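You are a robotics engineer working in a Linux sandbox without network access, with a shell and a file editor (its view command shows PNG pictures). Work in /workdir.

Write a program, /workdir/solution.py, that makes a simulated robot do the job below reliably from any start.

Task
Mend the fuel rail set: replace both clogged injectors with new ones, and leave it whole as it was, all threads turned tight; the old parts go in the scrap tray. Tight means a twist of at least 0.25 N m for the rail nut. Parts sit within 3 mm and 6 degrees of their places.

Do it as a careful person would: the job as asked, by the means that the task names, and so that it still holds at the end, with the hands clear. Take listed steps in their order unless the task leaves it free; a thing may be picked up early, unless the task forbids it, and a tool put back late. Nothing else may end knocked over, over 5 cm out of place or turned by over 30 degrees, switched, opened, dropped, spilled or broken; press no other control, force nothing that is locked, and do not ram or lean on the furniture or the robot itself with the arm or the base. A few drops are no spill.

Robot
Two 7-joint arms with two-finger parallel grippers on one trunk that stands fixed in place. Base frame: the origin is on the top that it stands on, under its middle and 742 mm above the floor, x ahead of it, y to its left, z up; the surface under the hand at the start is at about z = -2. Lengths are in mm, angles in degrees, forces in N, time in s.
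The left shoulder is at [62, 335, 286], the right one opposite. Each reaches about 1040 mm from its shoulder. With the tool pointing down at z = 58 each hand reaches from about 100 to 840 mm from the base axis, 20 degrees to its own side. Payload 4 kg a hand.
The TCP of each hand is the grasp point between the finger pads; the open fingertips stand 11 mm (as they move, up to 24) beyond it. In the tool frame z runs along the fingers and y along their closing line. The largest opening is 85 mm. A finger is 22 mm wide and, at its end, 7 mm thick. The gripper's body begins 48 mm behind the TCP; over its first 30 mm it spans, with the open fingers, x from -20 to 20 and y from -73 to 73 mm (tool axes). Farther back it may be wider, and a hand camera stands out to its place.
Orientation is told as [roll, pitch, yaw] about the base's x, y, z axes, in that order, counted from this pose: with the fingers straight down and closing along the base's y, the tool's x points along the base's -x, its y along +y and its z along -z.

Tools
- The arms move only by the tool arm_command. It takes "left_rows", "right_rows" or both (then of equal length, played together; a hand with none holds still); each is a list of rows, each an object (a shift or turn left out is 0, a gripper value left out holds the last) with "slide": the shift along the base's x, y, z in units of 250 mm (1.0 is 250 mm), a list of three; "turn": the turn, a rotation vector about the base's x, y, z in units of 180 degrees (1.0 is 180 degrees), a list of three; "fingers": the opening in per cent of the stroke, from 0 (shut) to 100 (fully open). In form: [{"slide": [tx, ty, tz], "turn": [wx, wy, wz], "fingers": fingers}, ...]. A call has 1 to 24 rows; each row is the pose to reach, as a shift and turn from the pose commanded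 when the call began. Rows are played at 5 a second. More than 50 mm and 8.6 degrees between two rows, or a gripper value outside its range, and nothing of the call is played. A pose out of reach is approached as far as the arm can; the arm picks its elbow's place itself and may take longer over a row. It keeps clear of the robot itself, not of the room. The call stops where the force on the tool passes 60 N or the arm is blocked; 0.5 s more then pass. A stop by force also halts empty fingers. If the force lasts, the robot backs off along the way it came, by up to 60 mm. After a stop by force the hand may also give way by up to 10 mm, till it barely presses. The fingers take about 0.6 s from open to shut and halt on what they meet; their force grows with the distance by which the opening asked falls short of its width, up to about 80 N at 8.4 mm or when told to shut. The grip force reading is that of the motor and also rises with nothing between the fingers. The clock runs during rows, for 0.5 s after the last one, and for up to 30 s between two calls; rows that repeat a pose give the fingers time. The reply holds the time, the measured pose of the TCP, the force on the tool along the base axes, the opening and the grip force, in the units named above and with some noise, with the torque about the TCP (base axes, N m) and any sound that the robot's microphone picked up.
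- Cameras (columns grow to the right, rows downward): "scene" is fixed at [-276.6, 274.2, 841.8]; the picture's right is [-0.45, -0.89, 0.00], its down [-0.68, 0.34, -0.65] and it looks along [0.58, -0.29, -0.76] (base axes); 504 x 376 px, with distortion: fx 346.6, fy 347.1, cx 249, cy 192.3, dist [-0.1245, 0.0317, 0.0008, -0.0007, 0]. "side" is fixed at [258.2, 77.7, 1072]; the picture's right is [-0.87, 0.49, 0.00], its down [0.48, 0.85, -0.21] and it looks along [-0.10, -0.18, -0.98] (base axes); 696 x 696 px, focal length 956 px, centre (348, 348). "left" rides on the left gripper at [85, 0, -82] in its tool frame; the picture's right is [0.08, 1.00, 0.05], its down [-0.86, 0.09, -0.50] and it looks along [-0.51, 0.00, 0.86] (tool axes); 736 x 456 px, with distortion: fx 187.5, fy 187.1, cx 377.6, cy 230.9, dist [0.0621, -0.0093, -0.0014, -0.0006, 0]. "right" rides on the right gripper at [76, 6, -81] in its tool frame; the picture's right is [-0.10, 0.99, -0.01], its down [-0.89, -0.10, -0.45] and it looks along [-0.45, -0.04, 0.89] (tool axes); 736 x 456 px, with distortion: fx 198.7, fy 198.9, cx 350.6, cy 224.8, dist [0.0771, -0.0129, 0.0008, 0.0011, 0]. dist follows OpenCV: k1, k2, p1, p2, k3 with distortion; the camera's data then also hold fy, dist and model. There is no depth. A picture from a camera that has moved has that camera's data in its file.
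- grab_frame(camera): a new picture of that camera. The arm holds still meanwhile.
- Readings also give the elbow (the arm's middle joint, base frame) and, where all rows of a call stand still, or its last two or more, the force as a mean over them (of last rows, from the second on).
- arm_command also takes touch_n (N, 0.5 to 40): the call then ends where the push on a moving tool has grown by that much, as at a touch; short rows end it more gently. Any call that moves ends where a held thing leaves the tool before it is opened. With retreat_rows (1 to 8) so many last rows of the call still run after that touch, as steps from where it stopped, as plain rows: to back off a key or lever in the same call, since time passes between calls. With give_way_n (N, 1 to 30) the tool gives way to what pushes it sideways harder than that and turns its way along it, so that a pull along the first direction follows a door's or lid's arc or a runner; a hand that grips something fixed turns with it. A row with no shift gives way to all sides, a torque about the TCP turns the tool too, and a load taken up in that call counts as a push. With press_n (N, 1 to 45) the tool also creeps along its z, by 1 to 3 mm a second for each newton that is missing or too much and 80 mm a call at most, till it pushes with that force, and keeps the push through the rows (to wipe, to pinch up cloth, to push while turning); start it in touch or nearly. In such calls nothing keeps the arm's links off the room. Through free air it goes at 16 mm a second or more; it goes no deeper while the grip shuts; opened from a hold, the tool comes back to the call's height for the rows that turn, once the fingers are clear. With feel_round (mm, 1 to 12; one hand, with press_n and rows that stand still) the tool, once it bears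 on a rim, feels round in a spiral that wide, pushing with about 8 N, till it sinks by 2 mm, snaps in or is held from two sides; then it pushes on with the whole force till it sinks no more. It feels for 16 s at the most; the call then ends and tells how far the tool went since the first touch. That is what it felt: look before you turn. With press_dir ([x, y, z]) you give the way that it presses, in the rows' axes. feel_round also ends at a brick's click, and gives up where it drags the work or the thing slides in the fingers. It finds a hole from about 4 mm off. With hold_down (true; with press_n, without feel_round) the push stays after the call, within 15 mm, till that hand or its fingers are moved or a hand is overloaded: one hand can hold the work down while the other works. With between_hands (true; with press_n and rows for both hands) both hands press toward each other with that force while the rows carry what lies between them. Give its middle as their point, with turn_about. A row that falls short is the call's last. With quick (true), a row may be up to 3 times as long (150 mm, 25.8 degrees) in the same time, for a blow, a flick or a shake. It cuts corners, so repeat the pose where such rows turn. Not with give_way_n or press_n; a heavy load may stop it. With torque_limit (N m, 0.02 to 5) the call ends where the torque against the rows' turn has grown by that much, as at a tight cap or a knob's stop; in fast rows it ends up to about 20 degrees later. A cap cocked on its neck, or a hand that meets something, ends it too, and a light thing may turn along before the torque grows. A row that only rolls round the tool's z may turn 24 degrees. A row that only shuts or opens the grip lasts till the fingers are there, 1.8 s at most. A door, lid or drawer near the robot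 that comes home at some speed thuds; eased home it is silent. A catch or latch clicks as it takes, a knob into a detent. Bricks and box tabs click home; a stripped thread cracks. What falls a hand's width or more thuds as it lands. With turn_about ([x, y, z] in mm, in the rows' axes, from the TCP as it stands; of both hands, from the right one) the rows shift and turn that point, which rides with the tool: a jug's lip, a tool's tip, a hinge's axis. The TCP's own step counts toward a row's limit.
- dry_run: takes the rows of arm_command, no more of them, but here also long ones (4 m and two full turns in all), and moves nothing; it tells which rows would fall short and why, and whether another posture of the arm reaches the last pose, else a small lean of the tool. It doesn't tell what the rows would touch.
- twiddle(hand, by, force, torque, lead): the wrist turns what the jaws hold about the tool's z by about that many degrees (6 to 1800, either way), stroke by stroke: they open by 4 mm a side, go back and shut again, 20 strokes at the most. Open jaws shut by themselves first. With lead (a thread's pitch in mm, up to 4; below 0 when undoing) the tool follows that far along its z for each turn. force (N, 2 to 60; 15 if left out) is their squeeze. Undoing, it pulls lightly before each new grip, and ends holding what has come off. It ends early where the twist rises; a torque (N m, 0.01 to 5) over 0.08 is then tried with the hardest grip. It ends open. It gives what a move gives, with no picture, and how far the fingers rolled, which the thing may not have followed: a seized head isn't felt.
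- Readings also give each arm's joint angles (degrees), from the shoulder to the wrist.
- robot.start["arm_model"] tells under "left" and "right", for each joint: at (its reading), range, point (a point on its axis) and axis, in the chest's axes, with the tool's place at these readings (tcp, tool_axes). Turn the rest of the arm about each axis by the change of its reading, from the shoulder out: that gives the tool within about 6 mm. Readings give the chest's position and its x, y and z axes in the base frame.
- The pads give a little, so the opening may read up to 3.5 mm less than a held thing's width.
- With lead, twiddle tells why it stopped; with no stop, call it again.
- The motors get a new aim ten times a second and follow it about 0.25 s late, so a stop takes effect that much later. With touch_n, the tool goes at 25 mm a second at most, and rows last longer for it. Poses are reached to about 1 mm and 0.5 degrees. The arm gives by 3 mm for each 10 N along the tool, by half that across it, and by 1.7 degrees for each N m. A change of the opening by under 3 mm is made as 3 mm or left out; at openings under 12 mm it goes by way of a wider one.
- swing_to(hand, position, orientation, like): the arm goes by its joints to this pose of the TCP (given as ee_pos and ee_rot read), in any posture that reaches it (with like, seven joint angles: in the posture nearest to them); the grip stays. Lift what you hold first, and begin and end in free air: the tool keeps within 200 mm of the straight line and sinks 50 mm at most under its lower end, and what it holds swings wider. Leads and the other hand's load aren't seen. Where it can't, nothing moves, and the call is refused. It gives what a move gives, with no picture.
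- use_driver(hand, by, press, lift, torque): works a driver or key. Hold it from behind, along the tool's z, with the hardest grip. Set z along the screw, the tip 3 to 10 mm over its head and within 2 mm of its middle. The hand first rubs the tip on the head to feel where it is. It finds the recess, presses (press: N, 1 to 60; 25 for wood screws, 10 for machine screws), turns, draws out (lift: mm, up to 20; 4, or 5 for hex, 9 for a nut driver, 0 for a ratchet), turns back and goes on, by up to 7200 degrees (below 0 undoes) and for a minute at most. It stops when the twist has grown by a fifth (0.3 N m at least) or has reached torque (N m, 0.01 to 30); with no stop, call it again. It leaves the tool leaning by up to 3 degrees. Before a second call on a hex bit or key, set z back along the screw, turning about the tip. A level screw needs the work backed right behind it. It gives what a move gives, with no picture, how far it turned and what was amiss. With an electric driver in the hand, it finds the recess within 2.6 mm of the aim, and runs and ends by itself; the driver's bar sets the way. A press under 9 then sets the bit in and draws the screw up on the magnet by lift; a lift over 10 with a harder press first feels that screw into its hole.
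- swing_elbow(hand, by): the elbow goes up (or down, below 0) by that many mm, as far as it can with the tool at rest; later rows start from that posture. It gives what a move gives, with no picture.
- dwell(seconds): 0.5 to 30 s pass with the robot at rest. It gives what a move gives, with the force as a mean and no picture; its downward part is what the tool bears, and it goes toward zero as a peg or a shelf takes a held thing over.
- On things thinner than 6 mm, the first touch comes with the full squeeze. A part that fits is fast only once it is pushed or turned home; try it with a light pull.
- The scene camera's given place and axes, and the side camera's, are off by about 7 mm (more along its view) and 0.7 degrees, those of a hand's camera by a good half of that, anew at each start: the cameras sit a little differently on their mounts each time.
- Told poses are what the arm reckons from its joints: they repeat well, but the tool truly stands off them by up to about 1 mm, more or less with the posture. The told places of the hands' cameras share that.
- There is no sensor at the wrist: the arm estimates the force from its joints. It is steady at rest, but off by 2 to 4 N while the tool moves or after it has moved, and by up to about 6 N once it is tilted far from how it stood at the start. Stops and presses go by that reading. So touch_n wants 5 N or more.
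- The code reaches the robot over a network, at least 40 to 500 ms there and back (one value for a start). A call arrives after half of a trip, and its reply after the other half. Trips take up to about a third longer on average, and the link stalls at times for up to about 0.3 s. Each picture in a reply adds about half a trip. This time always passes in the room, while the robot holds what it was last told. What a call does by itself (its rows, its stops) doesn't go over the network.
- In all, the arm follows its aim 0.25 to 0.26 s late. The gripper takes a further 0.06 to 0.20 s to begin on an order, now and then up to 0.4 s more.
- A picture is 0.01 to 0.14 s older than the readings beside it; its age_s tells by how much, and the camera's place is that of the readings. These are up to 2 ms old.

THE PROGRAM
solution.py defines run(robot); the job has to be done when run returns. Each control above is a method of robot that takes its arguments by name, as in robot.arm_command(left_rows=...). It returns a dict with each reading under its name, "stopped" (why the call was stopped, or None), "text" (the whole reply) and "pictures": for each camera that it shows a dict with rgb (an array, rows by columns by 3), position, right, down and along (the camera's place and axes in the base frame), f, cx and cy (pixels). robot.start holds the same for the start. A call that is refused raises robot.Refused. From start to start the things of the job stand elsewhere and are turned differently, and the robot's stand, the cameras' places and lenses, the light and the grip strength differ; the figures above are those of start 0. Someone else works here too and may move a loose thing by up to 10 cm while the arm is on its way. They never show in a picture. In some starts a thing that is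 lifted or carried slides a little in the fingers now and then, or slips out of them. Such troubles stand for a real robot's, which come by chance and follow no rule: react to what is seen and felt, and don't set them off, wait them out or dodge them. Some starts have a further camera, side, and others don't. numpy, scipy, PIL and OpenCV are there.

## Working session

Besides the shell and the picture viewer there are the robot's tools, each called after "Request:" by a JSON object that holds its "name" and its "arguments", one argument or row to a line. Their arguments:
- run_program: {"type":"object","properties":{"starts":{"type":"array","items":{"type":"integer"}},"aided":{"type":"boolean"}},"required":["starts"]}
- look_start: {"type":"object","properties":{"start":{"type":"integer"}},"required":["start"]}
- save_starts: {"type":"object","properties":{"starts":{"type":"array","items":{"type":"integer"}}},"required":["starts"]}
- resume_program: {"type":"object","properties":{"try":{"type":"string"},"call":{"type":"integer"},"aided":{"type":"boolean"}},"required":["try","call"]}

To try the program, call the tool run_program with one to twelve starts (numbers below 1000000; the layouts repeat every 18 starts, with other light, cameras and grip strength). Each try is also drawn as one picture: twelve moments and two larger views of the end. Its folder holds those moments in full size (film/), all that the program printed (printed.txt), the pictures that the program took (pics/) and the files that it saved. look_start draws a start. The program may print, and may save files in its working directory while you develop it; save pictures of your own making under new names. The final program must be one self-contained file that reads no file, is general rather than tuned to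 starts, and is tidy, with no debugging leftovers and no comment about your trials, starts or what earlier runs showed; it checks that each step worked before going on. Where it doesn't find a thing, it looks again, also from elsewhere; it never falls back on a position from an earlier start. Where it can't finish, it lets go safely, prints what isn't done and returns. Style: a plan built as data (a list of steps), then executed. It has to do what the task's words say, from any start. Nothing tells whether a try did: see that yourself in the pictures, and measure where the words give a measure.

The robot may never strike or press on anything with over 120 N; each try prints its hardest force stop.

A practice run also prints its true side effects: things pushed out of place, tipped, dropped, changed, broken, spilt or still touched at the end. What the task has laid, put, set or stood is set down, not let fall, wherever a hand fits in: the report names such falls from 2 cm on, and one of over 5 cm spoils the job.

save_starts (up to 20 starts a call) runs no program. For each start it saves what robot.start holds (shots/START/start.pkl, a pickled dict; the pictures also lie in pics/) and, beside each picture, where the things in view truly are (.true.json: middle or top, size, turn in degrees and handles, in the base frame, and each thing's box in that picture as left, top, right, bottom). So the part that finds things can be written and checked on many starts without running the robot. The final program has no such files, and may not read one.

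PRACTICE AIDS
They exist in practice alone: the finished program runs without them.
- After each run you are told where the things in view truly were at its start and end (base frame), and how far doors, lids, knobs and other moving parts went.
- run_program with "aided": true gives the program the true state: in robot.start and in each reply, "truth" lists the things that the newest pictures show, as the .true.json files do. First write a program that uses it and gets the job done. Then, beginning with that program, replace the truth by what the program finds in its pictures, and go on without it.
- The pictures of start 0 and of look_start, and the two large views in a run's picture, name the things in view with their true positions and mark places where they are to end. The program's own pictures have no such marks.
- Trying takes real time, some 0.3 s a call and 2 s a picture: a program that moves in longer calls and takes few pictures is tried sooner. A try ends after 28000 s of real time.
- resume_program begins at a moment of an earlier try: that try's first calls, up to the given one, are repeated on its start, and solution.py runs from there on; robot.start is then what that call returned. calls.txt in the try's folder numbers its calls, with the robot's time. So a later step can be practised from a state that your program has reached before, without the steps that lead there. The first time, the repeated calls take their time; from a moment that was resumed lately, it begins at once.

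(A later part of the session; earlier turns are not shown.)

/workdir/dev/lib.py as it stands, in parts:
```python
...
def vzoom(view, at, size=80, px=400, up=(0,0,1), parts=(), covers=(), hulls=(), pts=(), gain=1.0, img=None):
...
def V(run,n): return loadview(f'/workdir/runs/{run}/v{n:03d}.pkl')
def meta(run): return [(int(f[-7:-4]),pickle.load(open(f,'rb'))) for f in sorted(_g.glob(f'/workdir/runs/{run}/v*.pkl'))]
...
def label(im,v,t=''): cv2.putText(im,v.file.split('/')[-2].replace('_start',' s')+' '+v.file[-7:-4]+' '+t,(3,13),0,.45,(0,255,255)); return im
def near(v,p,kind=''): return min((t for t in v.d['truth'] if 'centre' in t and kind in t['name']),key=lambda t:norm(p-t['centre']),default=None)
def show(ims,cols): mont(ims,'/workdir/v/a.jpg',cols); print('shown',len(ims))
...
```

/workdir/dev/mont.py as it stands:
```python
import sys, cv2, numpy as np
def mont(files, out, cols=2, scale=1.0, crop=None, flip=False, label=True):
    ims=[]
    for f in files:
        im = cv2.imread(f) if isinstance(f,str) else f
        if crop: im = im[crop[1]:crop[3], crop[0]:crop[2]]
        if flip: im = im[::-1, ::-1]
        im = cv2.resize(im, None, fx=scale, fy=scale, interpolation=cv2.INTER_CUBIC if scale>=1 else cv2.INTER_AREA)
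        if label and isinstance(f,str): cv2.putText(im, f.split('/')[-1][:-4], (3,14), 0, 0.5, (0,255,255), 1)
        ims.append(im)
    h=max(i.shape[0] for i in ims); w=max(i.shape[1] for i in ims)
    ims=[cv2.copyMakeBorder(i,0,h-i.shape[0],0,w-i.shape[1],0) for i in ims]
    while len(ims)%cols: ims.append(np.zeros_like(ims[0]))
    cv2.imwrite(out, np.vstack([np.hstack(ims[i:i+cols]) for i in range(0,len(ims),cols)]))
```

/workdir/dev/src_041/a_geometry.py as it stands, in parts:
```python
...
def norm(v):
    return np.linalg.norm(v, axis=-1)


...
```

Request:
{"name": "run_program", "arguments": {
  "starts": [54,55,56,57,58,59,60,61,62,63,64,65],
  "aided": true
}}

```text
start 54: the program ran to its end; ended at 1625 s after 759 calls; force stops 0; side effects: none; picture: runs/046_start54/film.png
truly, at the start (base frame, mm): fuel rail middle [235.0, -24.0, 115.0], turned -80.0 degrees; port injector middle [214.0, 76.0, 72.0], turned -80.0 degrees; port injector middle [225.0, 9.0, 72.0], turned -80.0 degrees; port injector middle [275.0, 149.0, 9.0], turned 42.0 degrees; port injector middle [33.0, 201.0, 7.0], turned -107.0 degrees; rail nut middle [210.0, 124.0, 133.0], turned -71.0 degrees; rail nut middle [261.0, -173.0, 132.0], turned -149.0 degrees; clogged injector middle [236.0, -59.0, 72.0], turned -80.0 degrees; clogged injector middle [248.0, -127.0, 72.0], turned -80.0 degrees; scrap tray inside top [292.0, -315.0, 2.0], turned 113.0 degrees; leaflet middle [484.0, 116.0, 128.0], turned -84.0 degrees; scrap tray middle [292.0, -315.0, 16.0], turned -67.0 degrees; leaflet middle [822.0, 104.0, 128.0], turned 83.0 degrees
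truly, at the end (base frame, mm): fuel rail middle [236.0, -25.0, 115.0], turned -80.0 degrees; port injector middle [214.0, 76.0, 72.0], turned -80.0 degrees; port injector middle [225.0, 9.0, 72.0], turned -80.0 degrees; port injector middle [248.0, -127.0, 72.0], turned -81.0 degrees; port injector middle [236.0, -59.0, 72.0], turned -82.0 degrees; rail nut middle [210.0, 124.0, 131.0], turned -155.0 degrees; rail nut middle [261.0, -173.0, 131.0], turned 104.0 degrees; clogged injector middle [300.0, -326.0, 11.0], turned -10.0 degrees; clogged injector middle [288.0, -279.0, 11.0], turned 115.0 degrees; scrap tray inside top [291.0, -314.0, 2.0], turned 114.0 degrees; scrap tray middle [291.0, -314.0, 16.0], turned -66.0 degrees
Trouble in the step 'put the rail back': the rail slipped out of the right hand.
A rail nut has taken a twist of 0.40 N m.
Trouble in the step 'screw the second rail nut on tight': the nut slipped out of the right hand.
A rail nut has taken a twist of 0.44 N m.
The fuel rail set is mended.

start 55: the program ran to its end; ended at 2749 s after 1251 calls; force stops 0; side effects: none; picture: runs/046_start55/film.png
truly, at the start (base frame, mm): fuel rail middle [214.0, 83.0, 107.0], turned -84.0 degrees; port injector middle [148.0, 158.0, 1.0], turned -114.0 degrees; port injector middle [206.0, 117.0, 63.0], turned -84.0 degrees; port injector middle [294.0, 261.0, -1.0], turned 98.0 degrees; port injector middle [221.0, -19.0, 63.0], turned -84.0 degrees; rail nut middle [197.0, 232.0, 125.0], turned -16.0 degrees; rail nut middle [231.0, -66.0, 123.0], turned 34.0 degrees; clogged injector middle [198.0, 185.0, 63.0], turned -84.0 degrees; clogged injector middle [213.0, 49.0, 63.0], turned -84.0 degrees; scrap tray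 inside top [255.0, -200.0, -6.0], turned 111.0 degrees; leaflet middle [501.0, 135.0, 121.0], turned -74.0 degrees; scrap tray middle [255.0, -200.0, 8.0], turned -69.0 degrees
truly, at the end (base frame, mm): fuel rail middle [215.0, 84.0, 107.0], turned -84.0 degrees; port injector middle [198.0, 185.0, 63.0], turned -83.0 degrees; port injector middle [206.0, 117.0, 63.0], turned -84.0 degrees; port injector middle [213.0, 49.0, 63.0], turned -84.0 degrees; port injector middle [221.0, -19.0, 63.0], turned -84.0 degrees; rail nut middle [48.0, -33.0, 2.0], turned -17.0 degrees; rail nut middle [471.0, -200.0, -2.0], turned -156.0 degrees; clogged injector middle [251.0, -194.0, 3.0], turned 92.0 degrees; clogged injector middle [268.0, -227.0, 3.0], turned 115.0 degrees; scrap tray inside top [255.0, -200.0, -6.0], turned 111.0 degrees
Trouble in the step 'scrap the first clogged injector': the injector slipped out of the left hand.
Trouble in the step 'fit the first new injector': the injector slipped out of the right hand.
Trouble in the step 'screw the first rail nut on tight': the nut slipped out of the right hand.
Trouble in the step 'screw the first rail nut on tight': the nut is nowhere to be seen.
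Trouble in the step 'screw the first rail nut on tight': the nut is nowhere to be seen.
Trouble in the step 'screw the first rail nut on tight': the nut is nowhere to be seen.
Trouble in the step 'screw the first rail nut on tight': the nut is nowhere to be seen.
Trouble in the step 'screw the first rail nut on tight': the nut is nowhere to be seen.
Trouble in the step 'screw the first rail nut on tight': the nut is nowhere to be seen.
Trouble in the step 'screw the first rail nut on tight': the nut is nowhere to be seen.
Not done: screw the first rail nut on tight; screw the second rail nut on tight.

start 56: the program ran to its end; ended at 1786 s after 892 calls; force stops 0; side effects: none; picture: runs/046_start56/film.png
truly, at the start (base frame, mm): fuel rail middle [277.0, 90.0, 110.0], turned -103.0 degrees; port injector middle [295.0, 189.0, 68.0], turned -103.0 degrees; port injector middle [280.0, 124.0, 68.0], turned -103.0 degrees; port injector middle [425.0, 419.0, 5.0], turned 80.0 degrees; port injector middle [342.0, 392.0, 6.0], turned 39.0 degrees; rail nut middle [310.0, 233.0, 127.0], turned 19.0 degrees; rail nut middle [243.0, -54.0, 126.0], turned -103.0 degrees; clogged injector middle [265.0, 58.0, 68.0], turned -103.0 degrees; clogged injector middle [249.0, -7.0, 68.0], turned -103.0 degrees; scrap tray inside top [219.0, -198.0, 0.0], turned 94.0 degrees; leaflet middle [539.0, 126.0, 137.0], turned -98.0 degrees; scrap tray middle [219.0, -198.0, 13.0], turned -86.0 degrees
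truly, at the end (base frame, mm): fuel rail middle [277.0, 90.0, 110.0], turned -103.0 degrees; port injector middle [295.0, 189.0, 68.0], turned -103.0 degrees; port injector middle [280.0, 124.0, 68.0], turned -103.0 degrees; port injector middle [265.0, 58.0, 68.0], turned -105.0 degrees; port injector middle [249.0, -7.0, 68.0], turned -102.0 degrees; rail nut middle [310.0, 233.0, 126.0], turned 151.0 degrees; rail nut middle [243.0, -54.0, 126.0], turned -21.0 degrees; clogged injector middle [229.0, -195.0, 8.0], turned -28.0 degrees; clogged injector middle [200.0, -178.0, 9.0], turned 134.0 degrees; scrap tray inside top [218.0, -198.0, 0.0], turned 94.0 degrees
Trouble in the step 'take off the first rail nut': the nut slipped out of the left hand.
Trouble in the step 'scrap the first clogged injector': the injector slipped out of the left hand.
Trouble in the step 'fit the first new injector': the injector slipped out of the left hand.
Trouble in the step 'fit the second new injector': the injector slipped out of the right hand.
Trouble in the step 'screw the first rail nut on tight': the nut slipped out of the left hand.
A rail nut has taken a twist of 0.41 N m.
A rail nut has taken a twist of 0.56 N m.
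The fuel rail set is mended.

start 57: the program ran to its end; ended at 1711 s after 855 calls; force stops 0; side effects: none; picture: runs/046_start57/film.png
truly, at the start (base frame, mm): fuel rail middle [279.0, 81.0, 125.0], turned -81.0 degrees; port injector middle [199.0, 425.0, 4.0], turned 126.0 degrees; port injector middle [267.0, 118.0, 77.0], turned -81.0 degrees; port injector middle [184.0, 56.0, 6.0], turned -36.0 degrees; port injector middle [293.0, -34.0, 77.0], turned -81.0 degrees; rail nut middle [251.0, 247.0, 143.0], turned -81.0 degrees; rail nut middle [307.0, -86.0, 143.0], turned -81.0 degrees; clogged injector middle [280.0, 42.0, 77.0], turned -81.0 degrees; clogged injector middle [255.0, 194.0, 77.0], turned -81.0 degrees; scrap tray inside top [326.0, -189.0, -1.0], turned 98.0 degrees; scrap tray middle [326.0, -189.0, 14.0], turned -82.0 degrees; leaflet middle [515.0, 225.0, 129.0], turned -82.0 degrees
truly, at the end (base frame, mm): fuel rail middle [279.0, 81.0, 125.0], turned -81.0 degrees; port injector middle [255.0, 194.0, 77.0], turned -81.0 degrees; port injector middle [267.0, 118.0, 77.0], turned -81.0 degrees; port injector middle [280.0, 42.0, 77.0], turned -81.0 degrees; port injector middle [293.0, -34.0, 77.0], turned -81.0 degrees; rail nut middle [251.0, 247.0, 143.0], turned 23.0 degrees; rail nut middle [307.0, -86.0, 143.0], turned -134.0 degrees; clogged injector middle [341.0, -200.0, 9.0], turned 162.0 degrees; clogged injector middle [293.0, -179.0, 9.0], turned 156.0 degrees; scrap tray inside top [325.0, -183.0, -1.0], turned 100.0 degrees
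Trouble in the step 'take off the second rail nut': the nut slipped out of the right hand.
Trouble in the step 'scrap the second clogged injector': the injector slipped out of the right hand.
Trouble in the step 'scrap the second clogged injector': there is no pose with room enough.
Trouble in the step 'scrap the second clogged injector': there is no pose with room enough.
A rail nut has taken a twist of 0.59 N m.
Trouble in the step 'screw the second rail nut on tight': the nut slipped out of the right hand.
A rail nut has taken a twist of 1.02 N m.
The fuel rail set is mended.

start 58: the program ran to its end; ended at 3628 s after 1622 calls; force stops 0; side effects: inj nut on the floor; picture: runs/046_start58/film.png
truly, at the start (base frame, mm): fuel rail middle [218.0, 64.0, 112.0], turned -80.0 degrees; port injector middle [83.0, 145.0, 7.0], turned 3.0 degrees; port injector middle [208.0, 97.0, 70.0], turned -80.0 degrees; port injector middle [219.0, 31.0, 70.0], turned -80.0 degrees; port injector middle [102.0, 230.0, 10.0], turned 154.0 degrees; rail nut middle [193.0, 209.0, 128.0], turned -80.0 degrees; rail nut middle [242.0, -80.0, 129.0], turned 126.0 degrees; clogged injector middle [197.0, 162.0, 70.0], turned -80.0 degrees; clogged injector middle [230.0, -35.0, 70.0], turned -80.0 degrees; scrap tray inside top [272.0, -199.0, 3.0], turned 87.0 degrees; leaflet middle [493.0, 42.0, 125.0], turned -74.0 degrees; scrap tray middle [272.0, -199.0, 17.0], turned -93.0 degrees
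truly, at the end (base frame, mm): fuel rail middle [217.0, 64.0, 112.0], turned -81.0 degrees; port injector middle [196.0, 163.0, 70.0], turned -83.0 degrees; port injector middle [208.0, 97.0, 70.0], turned -80.0 degrees; port injector middle [219.0, 31.0, 70.0], turned -80.0 degrees; port injector middle [230.0, -35.0, 70.0], turned -81.0 degrees; rail nut middle [193.0, 209.0, 128.0], turned 141.0 degrees; rail nut middle [631.0, -967.0, -734.0], turned -166.0 degrees; clogged injector middle [283.0, -219.0, 11.0], turned 71.0 degrees; clogged injector middle [270.0, -170.0, 11.0], turned -92.0 degrees; scrap tray inside top [276.0, -199.0, 3.0], turned 87.0 degrees
Trouble in the step 'take off the first rail nut': the nut slipped out of the right hand.
Trouble in the step 'take off the second rail nut': the nut slipped out of the right hand.
Trouble in the step 'scrap the first clogged injector': the injector slipped out of the left hand.
Trouble in the step 'fit the first new injector': the injector slipped out of the left hand.
Trouble in the step 'fit the second new injector': the injector slipped out of the left hand.
A rail nut has taken a twist of 0.28 N m.
Trouble in the step 'screw the second rail nut on tight': the nut slipped out of the right hand.
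Trouble in the step 'screw the second rail nut on tight': the nut is nowhere to be seen.
Trouble in the step 'screw the second rail nut on tight': the nut is nowhere to be seen.
Trouble in the step 'screw the second rail nut on tight': the nut is nowhere to be seen.
Trouble in the step 'screw the second rail nut on tight': the nut is nowhere to be seen.
Trouble in the step 'screw the second rail nut on tight': the nut is nowhere to be seen.
Trouble in the step 'screw the second rail nut on tight': the nut is nowhere to be seen.
Trouble in the step 'screw the second rail nut on tight': the nut is nowhere to be seen.
Not done: screw the second rail nut on tight.

start 59: the program ran to its end; ended at 1551 s after 708 calls; force stops 0; side effects: none; picture: runs/046_start59/film.png
truly, at the start (base frame, mm): fuel rail middle [284.0, 93.0, 110.0], turned -90.0 degrees; port injector middle [199.0, 6.0, 5.0], turned -137.0 degrees; port injector middle [279.0, 127.0, 68.0], turned -90.0 degrees; port injector middle [280.0, 60.0, 68.0], turned -90.0 degrees; port injector middle [199.0, 400.0, 5.0], turned 60.0 degrees; rail nut middle [284.0, 240.0, 125.0], turned -90.0 degrees; rail nut middle [284.0, -53.0, 127.0], turned -80.0 degrees; clogged injector middle [279.0, 194.0, 68.0], turned -90.0 degrees; clogged injector middle [280.0, -7.0, 68.0], turned -90.0 degrees; scrap tray inside top [292.0, -177.0, 1.0], turned 100.0 degrees; scrap tray middle [292.0, -177.0, 15.0], turned -80.0 degrees; leaflet middle [568.0, 124.0, 124.0], turned -100.0 degrees
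truly, at the end (base frame, mm): fuel rail middle [421.0, 525.0, 18.0], turned 0.0 degrees; port injector middle [199.0, 6.0, 5.0], turned -137.0 degrees; port injector middle [279.0, 127.0, 68.0], turned -90.0 degrees; port injector middle [280.0, 60.0, 68.0], turned -90.0 degrees; port injector middle [199.0, 400.0, 5.0], turned 60.0 degrees; rail nut middle [471.0, 450.0, 3.0], turned 98.0 degrees; rail nut middle [145.0, 126.0, 3.0], turned -57.0 degrees; clogged injector middle [283.0, -189.0, 9.0], turned 172.0 degrees; clogged injector middle [476.0, -179.0, 5.0], turned -165.0 degrees; scrap tray inside top [292.0, -182.0, 1.0], turned 100.0 degrees
Trouble in the step 'take off the first rail nut': the nut slipped out of the left hand.
Trouble in the step 'take off the second rail nut': the nut slipped out of the right hand.
Trouble in the step 'take off the second rail nut': the nut is no longer where it was.
Trouble in the step 'scrap the first clogged injector': the injector slipped out of the left hand.
Trouble in the step 'scrap the second clogged injector': the injector slipped out of the left hand.
Trouble in the step 'scrap the second clogged injector': there is no pose with room enough.
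Trouble in the step 'scrap the second clogged injector': the injector slipped out of the right hand.
Trouble in the step 'scrap the second clogged injector': the fingers did not shut on the injector.
Trouble in the step 'scrap the second clogged injector': there is no pose with room enough.
Trouble in the step 'scrap the second clogged injector': there is no pose with room enough.
Trouble in the step 'scrap the second clogged injector': there is no pose with room enough.
Trouble in the step 'scrap the second clogged injector': there is no pose with room enough.
Not done: scrap the second clogged injector; fit the first new injector; fit the second new injector; put the rail back; screw the first rail nut on tight; screw the second rail nut on tight.

start 60: the program ran to its end; ended at 682 s after 338 calls; force stops 0; side effects: inj scrap was pushed out of place; picture: runs/046_start60/film.png
truly, at the start (base frame, mm): fuel rail middle [274.0, 70.0, 116.0], turned -83.0 degrees; port injector middle [88.0, 174.0, 3.0], turned -41.0 degrees; port injector middle [167.0, 49.0, 2.0], turned -43.0 degrees; port injector middle [274.0, 33.0, 70.0], turned -83.0 degrees; port injector middle [283.0, -39.0, 70.0], turned -83.0 degrees; rail nut middle [255.0, 228.0, 133.0], turned 71.0 degrees; rail nut middle [294.0, -88.0, 135.0], turned 139.0 degrees; clogged injector middle [265.0, 105.0, 70.0], turned -83.0 degrees; clogged injector middle [256.0, 177.0, 70.0], turned -83.0 degrees; scrap tray inside top [319.0, -214.0, -3.0], turned 89.0 degrees; leaflet middle [545.0, 180.0, 129.0], turned -83.0 degrees; scrap tray middle [319.0, -214.0, 11.0], turned -91.0 degrees
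truly, at the end (base frame, mm): fuel rail middle [275.0, 70.0, 116.0], turned -83.0 degrees; port injector middle [88.0, 174.0, 4.0], turned -41.0 degrees; port injector middle [167.0, 48.0, 2.0], turned -43.0 degrees; port injector middle [274.0, 33.0, 70.0], turned -83.0 degrees; port injector middle [283.0, -39.0, 70.0], turned -83.0 degrees; rail nut middle [471.0, 525.0, 0.0], turned 92.0 degrees; rail nut middle [347.0, -174.0, 4.0], turned -33.0 degrees; clogged injector middle [265.0, 105.0, 70.0], turned -83.0 degrees; clogged injector middle [256.0, 177.0, 70.0], turned -82.0 degrees; scrap tray inside top [395.0, -209.0, -3.0], turned 88.0 degrees
Trouble in the step 'take off the second rail nut': the nut slipped out of the right hand.
Trouble in the step 'take off the second rail nut': the fingers met something on their way to the nut.
Trouble in the step 'take off the second rail nut': the fingers met something on their way to the nut.
Trouble in the step 'take off the second rail nut': the fingers met something on their way to the nut.
Trouble in the step 'take off the second rail nut': the fingers met something on their way to the nut.
Trouble in the step 'take off the second rail nut': the fingers met something on their way to the nut.
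Trouble in the step 'take off the second rail nut': the fingers met something on their way to the nut.
Trouble in the step 'take off the second rail nut': the fingers met something on their way to the nut.
Not done: take off the second rail nut; take off the rail; scrap the first clogged injector; scrap the second clogged injector; fit the first new injector; fit the second new injector; put the rail back; screw the first rail nut on tight; screw the second rail nut on tight.

start 61: the program ran to its end; ended at 1833 s after 860 calls; force stops 0; side effects: none; picture: runs/046_start61/film.png
truly, at the start (base frame, mm): fuel rail middle [266.0, 42.0, 108.0], turned -78.0 degrees; port injector middle [346.0, 344.0, 3.0], turned -165.0 degrees; port injector middle [254.0, 74.0, 66.0], turned -78.0 degrees; port injector middle [185.0, 173.0, 7.0], turned -153.0 degrees; port injector middle [283.0, -57.0, 66.0], turned -78.0 degrees; rail nut middle [234.0, 186.0, 124.0], turned -78.0 degrees; rail nut middle [298.0, -102.0, 127.0], turned 47.0 degrees; clogged injector middle [269.0, 8.0, 66.0], turned -78.0 degrees; clogged injector middle [240.0, 139.0, 66.0], turned -78.0 degrees; scrap tray inside top [311.0, -264.0, -2.0], turned 88.0 degrees; leaflet middle [498.0, 63.0, 120.0], turned -73.0 degrees; scrap tray middle [311.0, -264.0, 12.0], turned -92.0 degrees
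truly, at the end (base frame, mm): fuel rail middle [266.0, 42.0, 108.0], turned -78.0 degrees; port injector middle [240.0, 139.0, 66.0], turned -77.0 degrees; port injector middle [254.0, 74.0, 66.0], turned -78.0 degrees; port injector middle [269.0, 8.0, 66.0], turned -79.0 degrees; port injector middle [283.0, -57.0, 66.0], turned -78.0 degrees; rail nut middle [234.0, 186.0, 124.0], turned 67.0 degrees; rail nut middle [298.0, -102.0, 124.0], turned 140.0 degrees; clogged injector middle [324.0, -240.0, 7.0], turned -123.0 degrees; clogged injector middle [304.0, -284.0, 7.0], turned 45.0 degrees; scrap tray inside top [315.0, -260.0, -2.0], turned 88.0 degrees
Trouble in the step 'take off the first rail nut': the nut slipped out of the left hand.
Trouble in the step 'scrap the first clogged injector': the injector slipped out of the left hand.
Trouble in the step 'fit the second new injector': the fingers did not shut on the injector.
Trouble in the step 'fit the second new injector': the right arm did not get to its place.
A rail nut has taken a twist of 0.68 N m.
Trouble in the step 'screw the second rail nut on tight': the nut slipped out of the right hand.
A rail nut has taken a twist of 0.41 N m.
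The fuel rail set is mended.

start 62: the program ran to its end; ended at 4266 s after 1967 calls; force stops 0; side effects: inj old was dropped, not set down; clogged injector was let fall 5 cm into its place; picture: runs/046_start62/film.png
truly, at the start (base frame, mm): fuel rail middle [306.0, -95.0, 109.0], turned -90.0 degrees; port injector middle [301.0, 6.0, 66.0], turned -90.0 degrees; port injector middle [301.0, -61.0, 66.0], turned -90.0 degrees; port injector middle [282.0, 106.0, 3.0], turned 132.0 degrees; port injector middle [312.0, 272.0, 3.0], turned -71.0 degrees; rail nut middle [305.0, 52.0, 126.0], turned -16.0 degrees; rail nut middle [307.0, -242.0, 124.0], turned -90.0 degrees; clogged injector middle [301.0, -129.0, 66.0], turned -90.0 degrees; clogged injector middle [302.0, -196.0, 66.0], turned -90.0 degrees; scrap tray inside top [294.0, -371.0, -2.0], turned 88.0 degrees; scrap tray middle [294.0, -371.0, 11.0], turned -92.0 degrees; leaflet middle [577.0, -152.0, 137.0], turned -88.0 degrees
truly, at the end (base frame, mm): fuel rail middle [306.0, -96.0, 108.0], turned -90.0 degrees; port injector middle [301.0, 6.0, 66.0], turned -90.0 degrees; port injector middle [301.0, -61.0, 66.0], turned -90.0 degrees; port injector middle [302.0, -196.0, 66.0], turned -89.0 degrees; port injector middle [301.0, -129.0, 66.0], turned -89.0 degrees; rail nut middle [305.0, 52.0, 124.0], turned 2.0 degrees; rail nut middle [307.0, -242.0, 124.0], turned 139.0 degrees; clogged injector middle [243.0, -381.0, 7.0], turned 26.0 degrees; clogged injector middle [315.0, -367.0, 9.0], turned 154.0 degrees; scrap tray inside top [292.0, -372.0, -2.0], turned 88.0 degrees; scrap tray middle [292.0, -372.0, 11.0], turned -92.0 degrees
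Trouble in the step 'take off the second rail nut': the nut slipped out of the right hand.
Trouble in the step 'scrap the second clogged injector': the injector slipped out of the right hand.
Trouble in the step 'fit the first new injector': the injector slipped out of the right hand.
Trouble in the step 'screw the first rail nut on tight': the nut slipped out of the left hand.
Trouble in the step 'screw the first rail nut on tight': the nut is nowhere to be seen.
Trouble in the step 'screw the first rail nut on tight': the nut is nowhere to be seen.
Trouble in the step 'screw the first rail nut on tight': the nut is nowhere to be seen.
Trouble in the step 'screw the first rail nut on tight': the nut is nowhere to be seen.
Trouble in the step 'screw the first rail nut on tight': the nut slipped out of the left hand.
A rail nut has taken a twist of 0.37 N m.
Trouble in the step 'screw the second rail nut on tight': the nut slipped out of the right hand.
Trouble in the step 'screw the second rail nut on tight': the nut is nowhere to be seen.
Trouble in the step 'screw the second rail nut on tight': the nut is nowhere to be seen.
A rail nut has taken a twist of 0.28 N m.
The fuel rail set is mended.

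start 63: the program ran to its end; ended at 2248 s after 1042 calls; force stops 0; side effects: none; picture: runs/046_start63/film.png
truly, at the start (base frame, mm): fuel rail middle [235.0, 112.0, 108.0], turned -95.0 degrees; port injector middle [153.0, 315.0, 1.0], turned -80.0 degrees; port injector middle [233.0, 146.0, 65.0], turned -95.0 degrees; port injector middle [415.0, 294.0, 1.0], turned -53.0 degrees; port injector middle [221.0, 11.0, 65.0], turned -95.0 degrees; rail nut middle [248.0, 260.0, 123.0], turned -95.0 degrees; rail nut middle [222.0, -36.0, 125.0], turned -95.0 degrees; clogged injector middle [227.0, 79.0, 65.0], turned -95.0 degrees; clogged injector middle [239.0, 213.0, 65.0], turned -95.0 degrees; scrap tray inside top [192.0, -180.0, -3.0], turned 91.0 degrees; leaflet middle [496.0, 4.0, 129.0], turned -106.0 degrees
truly, at the end (base frame, mm): fuel rail middle [235.0, 112.0, 107.0], turned -95.0 degrees; port injector middle [227.0, 79.0, 65.0], turned -96.0 degrees; port injector middle [233.0, 146.0, 65.0], turned -95.0 degrees; port injector middle [239.0, 213.0, 65.0], turned -95.0 degrees; port injector middle [221.0, 11.0, 65.0], turned -95.0 degrees; rail nut middle [248.0, 260.0, 123.0], turned 72.0 degrees; rail nut middle [222.0, -36.0, 123.0], turned 118.0 degrees; clogged injector middle [192.0, -173.0, 5.0], turned -29.0 degrees; clogged injector middle [196.0, -212.0, 5.0], turned 105.0 degrees; scrap tray inside top [192.0, -180.0, -3.0], turned 91.0 degrees
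Trouble in the step 'take off the first rail nut': the nut slipped out of the right hand.
Trouble in the step 'take off the second rail nut': the nut slipped out of the right hand.
Trouble in the step 'scrap the second clogged injector': the injector slipped out of the left hand.
Trouble in the step 'fit the first new injector': the injector slipped out of the right hand.
Trouble in the step 'put the rail back': the rail slipped out of the left hand.
Trouble in the step 'put the rail back': the rail lay too cramped to be gripped.
Trouble in the step 'put the rail back': the rail lay too cramped to be gripped.
Trouble in the step 'screw the first rail nut on tight': the nut slipped out of the right hand.
Trouble in the step 'screw the first rail nut on tight': the nut slipped out of the right hand.
A rail nut has taken a twist of 0.90 N m.
Trouble in the step 'screw the second rail nut on tight': the nut slipped out of the left hand.
A rail nut has taken a twist of 0.45 N m.
The fuel rail set is mended.

start 64: the program ran to its end; ended at 2052 s after 989 calls; force stops 0; side effects: none; picture: runs/046_start64/film.png
truly, at the start (base frame, mm): fuel rail middle [273.0, -94.0, 113.0], turned -101.0 degrees; port injector middle [287.0, 6.0, 71.0], turned -101.0 degrees; port injector middle [274.0, -60.0, 71.0], turned -101.0 degrees; port injector middle [140.0, -6.0, 8.0], turned -70.0 degrees; port injector middle [420.0, 133.0, 8.0], turned -180.0 degrees; rail nut middle [300.0, 50.0, 129.0], turned -101.0 degrees; rail nut middle [245.0, -238.0, 129.0], turned -101.0 degrees; clogged injector middle [262.0, -126.0, 71.0], turned -101.0 degrees; clogged injector middle [249.0, -191.0, 71.0], turned -101.0 degrees; scrap tray inside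 top [194.0, -382.0, 4.0], turned 83.0 degrees; leaflet middle [577.0, -71.0, 142.0], turned -100.0 degrees; scrap tray middle [194.0, -382.0, 18.0], turned -97.0 degrees
truly, at the end (base frame, mm): fuel rail middle [272.0, -94.0, 113.0], turned -101.0 degrees; port injector middle [287.0, 6.0, 71.0], turned -101.0 degrees; port injector middle [274.0, -60.0, 71.0], turned -101.0 degrees; port injector middle [249.0, -191.0, 71.0], turned -101.0 degrees; port injector middle [262.0, -126.0, 71.0], turned -101.0 degrees; rail nut middle [300.0, 50.0, 129.0], turned -102.0 degrees; rail nut middle [245.0, -238.0, 129.0], turned -135.0 degrees; clogged injector middle [153.0, -394.0, 13.0], turned 17.0 degrees; clogged injector middle [212.0, -378.0, 13.0], turned 50.0 degrees; scrap tray inside top [194.0, -382.0, 4.0], turned 83.0 degrees; scrap tray middle [194.0, -382.0, 18.0], turned -97.0 degrees
Trouble in the step 'take off the first rail nut': the nut slipped out of the left hand.
Trouble in the step 'take off the second rail nut': the nut slipped out of the right hand.
Trouble in the step 'take off the second rail nut': the right arm was stopped on its way.
Trouble in the step 'take off the second rail nut': the nut slipped out of the right hand.
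Trouble in the step 'fit the first new injector': the injector slipped out of the right hand.
Trouble in the step 'screw the first rail nut on tight': the nut slipped out of the left hand.
A rail nut has taken a twist of 0.50 N m.
A rail nut has taken a twist of 0.55 N m.
The fuel rail set is mended.

start 65: the program ran to its end; ended at 1314 s after 686 calls; force stops 0; side effects: inj rail was dropped, not set down; inj was dropped, not set down; inj nut was dropped, not set down; picture: runs/046_start65/film.png
truly, at the start (base frame, mm): fuel rail middle [282.0, -42.0, 121.0], turned -89.0 degrees; port injector middle [124.0, 214.0, 3.0], turned -110.0 degrees; port injector middle [277.0, -4.0, 73.0], turned -89.0 degrees; port injector middle [277.0, -81.0, 73.0], turned -89.0 degrees; port injector middle [417.0, 124.0, 1.0], turned 55.0 degrees; rail nut middle [280.0, 125.0, 139.0], turned -89.0 degrees; rail nut middle [284.0, -210.0, 139.0], turned 84.0 degrees; clogged injector middle [276.0, 72.0, 73.0], turned -89.0 degrees; clogged injector middle [278.0, -157.0, 73.0], turned -89.0 degrees; scrap tray inside top [154.0, -76.0, -4.0], turned -180.0 degrees; leaflet middle [573.0, -48.0, 114.0], turned -87.0 degrees
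truly, at the end (base frame, mm): fuel rail middle [206.0, -449.0, 16.0], turned -153.0 degrees; port injector middle [276.0, 72.0, 73.0], turned -88.0 degrees; port injector middle [277.0, -4.0, 73.0], turned -89.0 degrees; port injector middle [277.0, -81.0, 73.0], turned -89.0 degrees; port injector middle [278.0, -157.0, 73.0], turned -90.0 degrees; rail nut middle [497.0, 299.0, -1.0], turned 91.0 degrees; rail nut middle [445.0, -374.0, -1.0], turned 107.0 degrees; clogged injector middle [123.0, -105.0, 5.0], turned 2.0 degrees; clogged injector middle [193.0, -82.0, 5.0], turned 179.0 degrees; scrap tray inside top [154.0, -77.0, -4.0], turned -180.0 degrees
Trouble in the step 'take off the second rail nut': the nut slipped out of the right hand.
Trouble in the step 'fit the first new injector': the injector slipped out of the left hand.
Trouble in the step 'put the rail back': the rail slipped out of the right hand.
Trouble in the step 'put the rail back': the rail lay too cramped to be gripped.
Trouble in the step 'put the rail back': the rail lay too cramped to be gripped.
Trouble in the step 'put the rail back': the rail lay too cramped to be gripped.
Trouble in the step 'put the rail back': the rail lay too cramped to be gripped.
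Trouble in the step 'put the rail back': the rail lay too cramped to be gripped.
Trouble in the step 'put the rail back': the rail lay too cramped to be gripped.
Trouble in the step 'put the rail back': the rail lay too cramped to be gripped.
Not done: put the rail back; screw the first rail nut on tight; screw the second rail nut on tight.
```

```bash
cd /workdir/dev; cat lg.sh; grep -n "SEE\|PRINT\|DROP\|STEP" ../runs/046_start59/log.txt | sed -n '/scrap the second/,$p' | cut -c1-190 | head -60
```

```text
#!/bin/bash
# lg.sh run from to : compact log lines between call numbers
awk -v a=$2 -v b=$3 '{n=substr($2,2)+0} n>=a && n<=b' /workdir/runs/$1/log.txt | sed 's/  */ /g; s/\[ /[/g; s/ \]/]/g; s/cpu.*//; s/stopped: //; s/^ *[0-9.]* //' | ( [ -z "$Q" ] && sed 's/ q \[[^]]*\]//' || cat ) | cut -c1-${W:-170}
378: 864.6 #381 STEP scrap the second clogged injector
389: 887.9 #393 SEE injector fit_in_hand [279.6  -6.8  66.2] yaw -93.3 tilt 0.3 | err [-0.4  0.2 -1.8] yaw -90.0 tilt 0 grip [-0.1 -0.  77.5] chg [-0.1 -0.   1.3] [-0.  -0.1  3.3] cpu 0.1
394: 898.8 #399 DROP injector
396: 903.8 #400 PRINT Trouble in the step 'scrap the second clogged injector': the injector slipped out of the left hand.
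399: 907.5 #402 STEP scrap the second clogged injector
407: 929.0 #412 SEE injector find match 0.78 [ 267.  -136.2    6.8] yaw 82.5 tilt 89.3 | err [ 0.  -0.2 -2.2] yaw 79.0 tilt 90 cpu 0.9
413: 941.7 #419 SEE injector find match 0.76 [ 267.  -136.4    8.9] yaw 83.1 tilt 89.3 | err [-0.  -0.4 -0.1] yaw 79.0 tilt 90 cpu 0.9
420: 963.2 #427 SEE injector fit match 0.74 [ 267.1 -136.4    9.1] yaw 80.0 tilt 89.8 | err [ 0.1 -0.4  0.1] yaw 79.0 tilt 90 cpu 0.1
421: 963.2 #427 SEE injector fit match 0.71 [ 266.5 -136.2   10.8] yaw 67.2 tilt 91.0 | err [-0.5 -0.2  1.8] yaw 79.0 tilt 90 cpu 0.0
429: 980.0 #435 PRINT Trouble in the step 'scrap the second clogged injector': there is no pose with room enough.
431: 983.7 #436 STEP scrap the second clogged injector
448:1030.4 #456 SEE injector find match 0.87 [137.5 -86.2   4.2] yaw 176.0 tilt 90.2 | err [ 0.5 -0.2 -0.8] yaw 177.0 tilt 90 cpu 0.9
452:1037.1 #460 SEE injector fit match 0.84 [137.4 -86.3   4.7] yaw 176.2 tilt 90.1 | err [ 0.4 -0.3 -0.3] yaw 177.0 tilt 90 cpu 0.1
453:1037.1 #460 SEE injector fit match 0.80 [137.3 -85.4   5.9] yaw -179.5 tilt 89.3 | err [0.3 0.6 0.9] yaw 177.0 tilt 90 cpu 0.0
459:1050.3 #466 PRINT Trouble in the step 'scrap the second clogged injector': the injector slipped out of the right hand.
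462:1053.5 #468 STEP scrap the second clogged injector
469:1066.0 #476 SEE injector find match 0.55 [ 291.6 -211.8   -1. ] yaw -172.7 tilt 12.2 | err [  4.6 -15.8 -10. ] yaw 180.0 tilt 90 cpu 0.8
474:1076.0 #482 SEE injector find match 0.49 [ 288.2 -206.2   -1.7] yaw -166.9 tilt 11.3 | err [  1.2 -10.2 -10.7] yaw 180.0 tilt 90 cpu 0.8
480:1089.2 #489 SEE injector find match 0.57 [ 289.7 -200.2   -2.4] yaw -166.5 tilt 20.0 | err [  2.7  -4.2 -11.4] yaw 180.0 tilt 90 cpu 0.9
487:1109.4 #497 SEE injector fit match 0.50 [ 291.2 -198.    -0.7] yaw -161.3 tilt 23.6 | err [ 4.2 -2.  -9.7] yaw 180.0 tilt 90 cpu 0.1
488:1109.4 #497 SEE injector fit match 0.43 [ 291.  -197.7   -0.5] yaw -159.3 tilt 22.0 | err [ 4.  -1.7 -9.5] yaw 180.0 tilt 90 cpu 0.0
494:1119.5 #503 PRINT Trouble in the step 'scrap the second clogged injector': the fingers did not shut on the injector.
497:1122.8 #505 STEP scrap the second clogged injector
505:1142.3 #515 SEE injector find match 0.50 [ 282.  -202.1    0.5] yaw -172.4 tilt 18.7 | err [ -1.  -13.1  -8.5] yaw 172.0 tilt 90 cpu 0.8
510:1152.3 #521 SEE injector find match 0.44 [ 284.4 -204.    -0.8] yaw 149.1 tilt 12.6 | err [  1.4 -15.   -9.8] yaw 172.0 tilt 90 cpu 0.8
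517:1169.7 #529 SEE injector find match 0.42 [ 288.  -203.5   14.4] yaw -31.1 tilt 174.5 | err [  5.  -14.5   5.4] yaw 172.0 tilt 90 cpu 0.8
523:1182.1 #536 SEE injector find match 0.52 [ 286.2 -197.8    4.2] yaw -13.2 tilt 94.5 | err [ 3.2 -8.8 -4.8] yaw 172.0 tilt 90 cpu 0.8
528:1191.8 #542 SEE injector find match 0.47 [ 288.1 -206.6   17.4] yaw -39.6 tilt 160.2 | err [  5.1 -17.6   8.4] yaw 172.0 tilt 90 cpu 0.8
533:1202.0 #548 SEE injector find match 0.51 [ 284.1 -205.4    2.2] yaw -8.5 tilt 12.3 | err [  1.1 -16.4  -6.8] yaw 172.0 tilt 90 cpu 0.8
539:1214.7 #555 SEE injector find match 0.86 [ 181.2 -212.5    2.5] yaw -140.1 tilt 89.5 | err [ 1.2 -1.5 -2.5] yaw -137.0 tilt 90 cpu 0.8
549:1242.2 #567 SEE injector find match 0.89 [ 180.9 -211.5    4. ] yaw -137.3 tilt 90.1 | err [ 0.9 -0.5 -1. ] yaw -137.0 tilt 90 cpu 0.7
553:1247.9 #571 SEE injector fit match 0.89 [ 181.  -211.5    4. ] yaw -137.2 tilt 90.2 | err [ 1.  -0.5 -1. ] yaw -137.0 tilt 90 cpu 0.1
554:1247.9 #571 SEE injector fit match 0.86 [ 181.7 -212.2    5.4] yaw -132.9 tilt 91.2 | err [ 1.7 -1.2  0.4] yaw -137.0 tilt 90 cpu 0.0
575:1303.6 #595 SEE injector find match 0.87 [124.6 -83.4   4.2] yaw 178.4 tilt 90.2 | err [ 0.6 -0.4 -0.8] yaw 177.0 tilt 90 cpu 0.8
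579:1310.3 #599 SEE injector fit match 0.84 [124.4 -83.4   4.5] yaw 177.3 tilt 90.0 | err [ 0.4 -0.4 -0.5] yaw 177.0 tilt 90 cpu 0.1
580:1310.3 #599 SEE injector fit match 0.83 [124.3 -82.2   6. ] yaw 172.5 tilt 89.1 | err [0.3 0.8 1. ] yaw 177.0 tilt 90 cpu 0.0
587:1324.5 #606 PRINT Trouble in the step 'scrap the second clogged injector': there is no pose with room enough.
589:1328.2 #607 STEP scrap the second clogged injector
602:1358.6 #622 SEE injector find match 0.88 [ 451.  -203.3    4.6] yaw -162.5 tilt 89.9 | err [-0.  -0.3 -0.4] yaw -162.0 tilt 90 cpu 0.9
607:1375.1 #628 SEE injector fit match 0.86 [ 451.1 -203.3    4.6] yaw -161.7 tilt 90.1 | err [ 0.1 -0.3 -0.4] yaw -162.0 tilt 90 cpu 0.1
608:1375.1 #628 SEE injector fit match 0.86 [ 452.  -203.7    5.4] yaw -158.0 tilt 91.1 | err [ 1.  -0.7  0.4] yaw -162.0 tilt 90 cpu 0.0
616:1390.4 #636 PRINT Trouble in the step 'scrap the second clogged injector': there is no pose with room enough.
618:1394.2 #637 STEP scrap the second clogged injector
632:1435.7 #654 SEE injector find match 0.88 [ 452.2 -178.2    4.4] yaw -150.9 tilt 89.9 | err [ 0.2 -0.2 -0.6] yaw -151.0 tilt 90 cpu 1.0
637:1448.4 #659 SEE injector fit match 0.88 [ 452.1 -178.2    4.3] yaw -150.8 tilt 89.9 | err [ 0.1 -0.2 -0.7] yaw -151.0 tilt 90 cpu 0.1
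638:1448.4 #659 SEE injector fit match 0.87 [ 452.7 -179.6    6.1] yaw -145.3 tilt 91.3 | err [ 0.7 -1.6  1.1] yaw -151.0 tilt 90 cpu 0.0
646:1464.0 #667 PRINT Trouble in the step 'scrap the second clogged injector': there is no pose with room enough.
648:1467.9 #668 STEP scrap the second clogged injector
660:1491.1 #682 SEE injector find match 0.88 [ 477.2 -177.6    5.3] yaw -145.1 tilt 90.8 | err [ 0.2 -1.6  0.3] yaw -149.0 tilt 90 cpu 1.0
665:1506.3 #688 SEE injector fit match 0.86 [ 477.4 -177.2    4.9] yaw -144.1 tilt 90.9 | err [ 0.4 -1.2 -0.1] yaw -149.0 tilt 90 cpu 0.1
666:1506.3 #688 SEE injector fit match 0.87 [ 478.1 -177.3    5.3] yaw -144.0 tilt 91.2 | err [ 1.1 -1.3  0.3] yaw -149.0 tilt 90 cpu 0.0
674:1521.9 #696 PRINT Trouble in the step 'scrap the second clogged injector': there is no pose with room enough.
676:1525.7 #697 STEP bring the hands clear
686:1550.9 #708 PRINT Not done: scrap the second clogged injector; fit the first new injector; fit the second new injector; put the rail back; screw the first rail nut on tight; screw the se
```

```bash
cd /workdir/dev; W=190 ./lg.sh 046_start60 150 235 | grep -v "view\|follow<travel\|ease_post\|STEP" | head -50; python3 - <<'EOF'
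from lib import *
ims=[]
for n,d in meta('046_start60'):
    if 'pick_up' in d['who'] or 'look_at<' in d['who'] or d['who'].endswith('look_at'):
        v=V('046_start60',n); t=near(v,np.array([300,-180,0]),'nut')
        if t and norm(np.array(t['centre'])-(300,-180,0))<120: ims.append(label(vzoom(v,t['centre'],160,260,up=(1,0,0),gain=1.0),v,d['who'][-8:]+str(t['centre'])))
show(ims[:12],6)
EOF
```

```text
#152 SEE nut find match 0.85 [267.7 -179.7 5.6] yaw 0.0 tilt 0.0 | err [0.7 0.3 1.6] yaw -31.0 tilt 0 
#159 SEE nut find match 0.96 [267.8 -179.5 5.] yaw 0.0 tilt 0.0 | err [0.8 0.5 1.] yaw -31.0 tilt 0 
#165 SEE nut fit match 0.95 [267.6 -179.5 4.7] yaw 0.0 tilt 0.0 | err [0.6 0.5 0.7] yaw -31.0 tilt 0 
#165 SEE nut fit match 1.00 [267.4 -180. 5.4] yaw 0.0 tilt 0.0 | err [0.4 -0. 1.4] yaw -31.0 tilt 0 
#166 L follow<move<settle [268.1 -180.2 50.3] [0.4 -0.2 79.7] g 37.5 F [-4 0 8] T -0.17
#167 L follow<move<settle [267.9 -180.3 50.2] [0.5 -0.2 79.6] g 37.5 F [-4 0 8] T -0.17
#168 L follow<move<settle [266.2 -180.5 42.6] [0. 0. 80.] g 39.5 F [-4 -3 6] T -0.12
#169 L follow<move<settle [266.6 -180. 40.7] [-0.2 0. 80.] g 39.5 F [-4 -3 4] T -0.1
#170 L follow<move<settle [269.7 -178.8 43.4] [-0.3 0. 80.1] g 38.8 F [0 -2 1] T -0.26
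#171 L follow<move<settle [269.8 -178.8 43.4] [-0.3 -0.1 80.1] g 38.8 F [0 -2 1] T -0.27
#172 L shift<feel<close_on [269.2 -179.6 35.6] [-0.2 -0.1 80.] g 40.5 F [0 -2 1] T -0.08 stopped in row 10 (left hand): the force on the tool changed by as much as was asked; the commanded p
#173 L shift<feel<close_on [269.2 -179.7 35.4] [-0.5 0. 80.1] g 40.5 F [1 -1 -1] T -0.07 stopped in row 5 (left hand): the force on the tool changed by as much as was asked; the commanded po
#173 PRINT Trouble in the step 'take off the second rail nut': the fingers met something on their way to the nut.
#174 L set_gap<draw_back<carry_out [269.6 -178.6 35.7] [0.2 0.1 80.2] g 49.5 F [1 -1 0] T -0.04
#175 L shift<draw_back<carry_out [269.2 -178.5 64.5] [0.1 0.1 80.] g 46.8 F [-2 -1 -2] T -0.06
#176 L follow<move<travel [269. -178.8 80.] [0.1 0.2 80.] g 46.8 F [-2 -1 -4] T -0.31
#186 SEE nut find match 1.00 [282.6 -180.5 4.1] yaw 0.0 tilt 0.0 | err [0.6 -0.5 0.1] yaw -30.0 tilt 0 
#190 L set_gap<travel<travel [369.8 539.8 380.] [-0.1 -0.1 -119.8] g 36.8 F [0 -3 -2] T -0.3
#194 SEE nut fit match 0.99 [282.8 -180.4 4.1] yaw 0.0 tilt 0.0 | err [0.8 -0.4 0.1] yaw -30.0 tilt 0 
#194 SEE nut fit match 1.00 [283. -180.4 4.6] yaw 0.0 tilt 0.0 | err [1. -0.4 0.6] yaw -30.0 tilt 0 
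#195 L follow<move<settle [287.2 -186.9 50.3] [0.4 0.2 139.6] g 37.2 F [-2 -2 7] T -0.3
#196 L follow<move<settle [287.2 -187. 50.3] [0.4 0.2 139.6] g 37.2 F [-2 -2 7] T -0.29
#197 L follow<move<settle [287. -187.6 49.7] [0.4 0. 140.1] g 38.0 F [-4 -4 12] T -0.35
#198 L follow<move<settle [287.1 -187.7 49.6] [0.4 0. 140.1] g 38.0 F [-4 -4 12] T -0.34
#199 L follow<move<settle [289.3 -184.4 43.6] [-0.1 0.1 140.] g 39.5 F [-3 -4 7] T -0.15
#200 L follow<move<settle [289. -182.8 39.9] [-0.4 0.3 140.] g 40.0 F [-4 -3 3] T -0.02
#201 L shift<feel<close_on [289.4 -182.5 36.3] [-0.6 0.2 140.] g 40.5 F [-2 -2 1] T -0.16 stopped in row 7 (left hand): the force on the tool changed by as much as was asked; the commanded p
#202 L shift<feel<close_on [289.7 -182.3 36.4] [-0.6 0.2 140.] g 40.5 F [-2 -2 0] T -0.21 stopped in row 6 (left hand): the force on the tool changed by as much as was asked; the commanded p
#202 PRINT Trouble in the step 'take off the second rail nut': the fingers met something on their way to the nut.
#203 L set_gap<draw_back<carry_out [289.7 -181. 36.6] [-0.6 0.1 140.] g 50.5 F [-1 -2 2] T -0.17
#204 L shift<draw_back<carry_out [288.9 -180.3 64.4] [-0.7 -0.1 140.] g 46.8 F [-1 0 -2] T -0.02
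#205 L follow<move<travel [289.6 -180.6 79.4] [-0.7 0. 140.] g 46.8 F [-1 -2 -2] T 0.02
#206 L follow<move<travel [289.5 -180.5 79.] [-0.7 -0.1 140.] g 46.8 F [-1 -2 -2] T 0.02
#215 SEE nut find match 1.00 [295.2 -163. 4.4] yaw 0.0 tilt 0.0 | err [0.2 -0. 0.4] yaw -30.0 tilt 0 
#218 L set_gap<travel<travel [369.3 539.4 380.9] [-0.2 0. -119.7] g 36.8 F [0 -2 -2] T -0.12
#222 SEE nut fit match 0.92 [295.2 -162.9 4.4] yaw 0.0 tilt 0.0 | err [0.2 0.1 0.4] yaw -30.0 tilt 0 
#222 SEE nut fit match 0.82 [295.4 -162.8 5.] yaw 0.0 tilt 0.0 | err [0.4 0.2 1.] yaw -30.0 tilt 0 
#223 L follow<move<settle [295.2 -163.6 43.8] [-0.5 0.1 179.5] g 36.8 F [1 -4 -1] T -0.26
#224 L follow<move<settle [295.6 -164.6 44.4] [0.2 0.2 -179.9] g 36.8 F [2 -6 -2] T -0.39
#225 L follow<move<settle [294.5 -164.4 44.3] [-0.1 -0.3 179.7] g 36.8 F [2 -9 -1] T -0.35
#226 L shift<feel<close_on [294.8 -163.1 40.] [-0.3 0. 179.9] g 36.8 F [-2 -4 -2] T -0.08 stopped in row 5 (left hand): the force on the tool changed by as much as was asked; the commanded p
#227 L shift<feel<close_on [294.9 -163.7 34.1] [-0.2 0.1 179.9] g 36.8 F [-1 -5 -2] T -0.1 stopped in row 6 (left hand): the force on the tool changed by as much as was asked; the commanded 
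#228 L shift<feel<close_on [294.4 -163.3 30.5] [-0.5 -0.1 179.9] g 36.8 F [0 -6 -2] T 0.04 stopped in row 6 (left hand): the force on the tool changed by as much as was asked; the commanded 
#229 L shift<feel<close_on [294.6 -163.5 29.8] [-0.4 0.1 -179.8] g 36.8 F [-1 -6 -3] T -0.11 stopped in row 4 (left hand): the force on the tool changed by as much as was asked; the commande
#229 PRINT Trouble in the step 'take off the second rail nut': the fingers met something on their way to the nut.
#230 L set_gap<draw_back<carry_out [294.7 -163.7 29.7] [-0.7 0.1 -179.8] g 42.8 F [0 -3 -2] T -0.14
#231 L shift<draw_back<carry_out [294.6 -162.6 59.2] [0. 0. 179.9] g 42.8 F [0 -6 -6] T -0.17
#232 L follow<move<travel [294.8 -161.9 150.6] [0.5 0.1 -180.] g 42.8 F [-2 -1 0] T 0.02
#233 L follow<move<travel [294.8 -161.9 150.2] [0.5 0.1 -180.] g 42.8 F [-2 -1 0] T 0.01
shown 12
```

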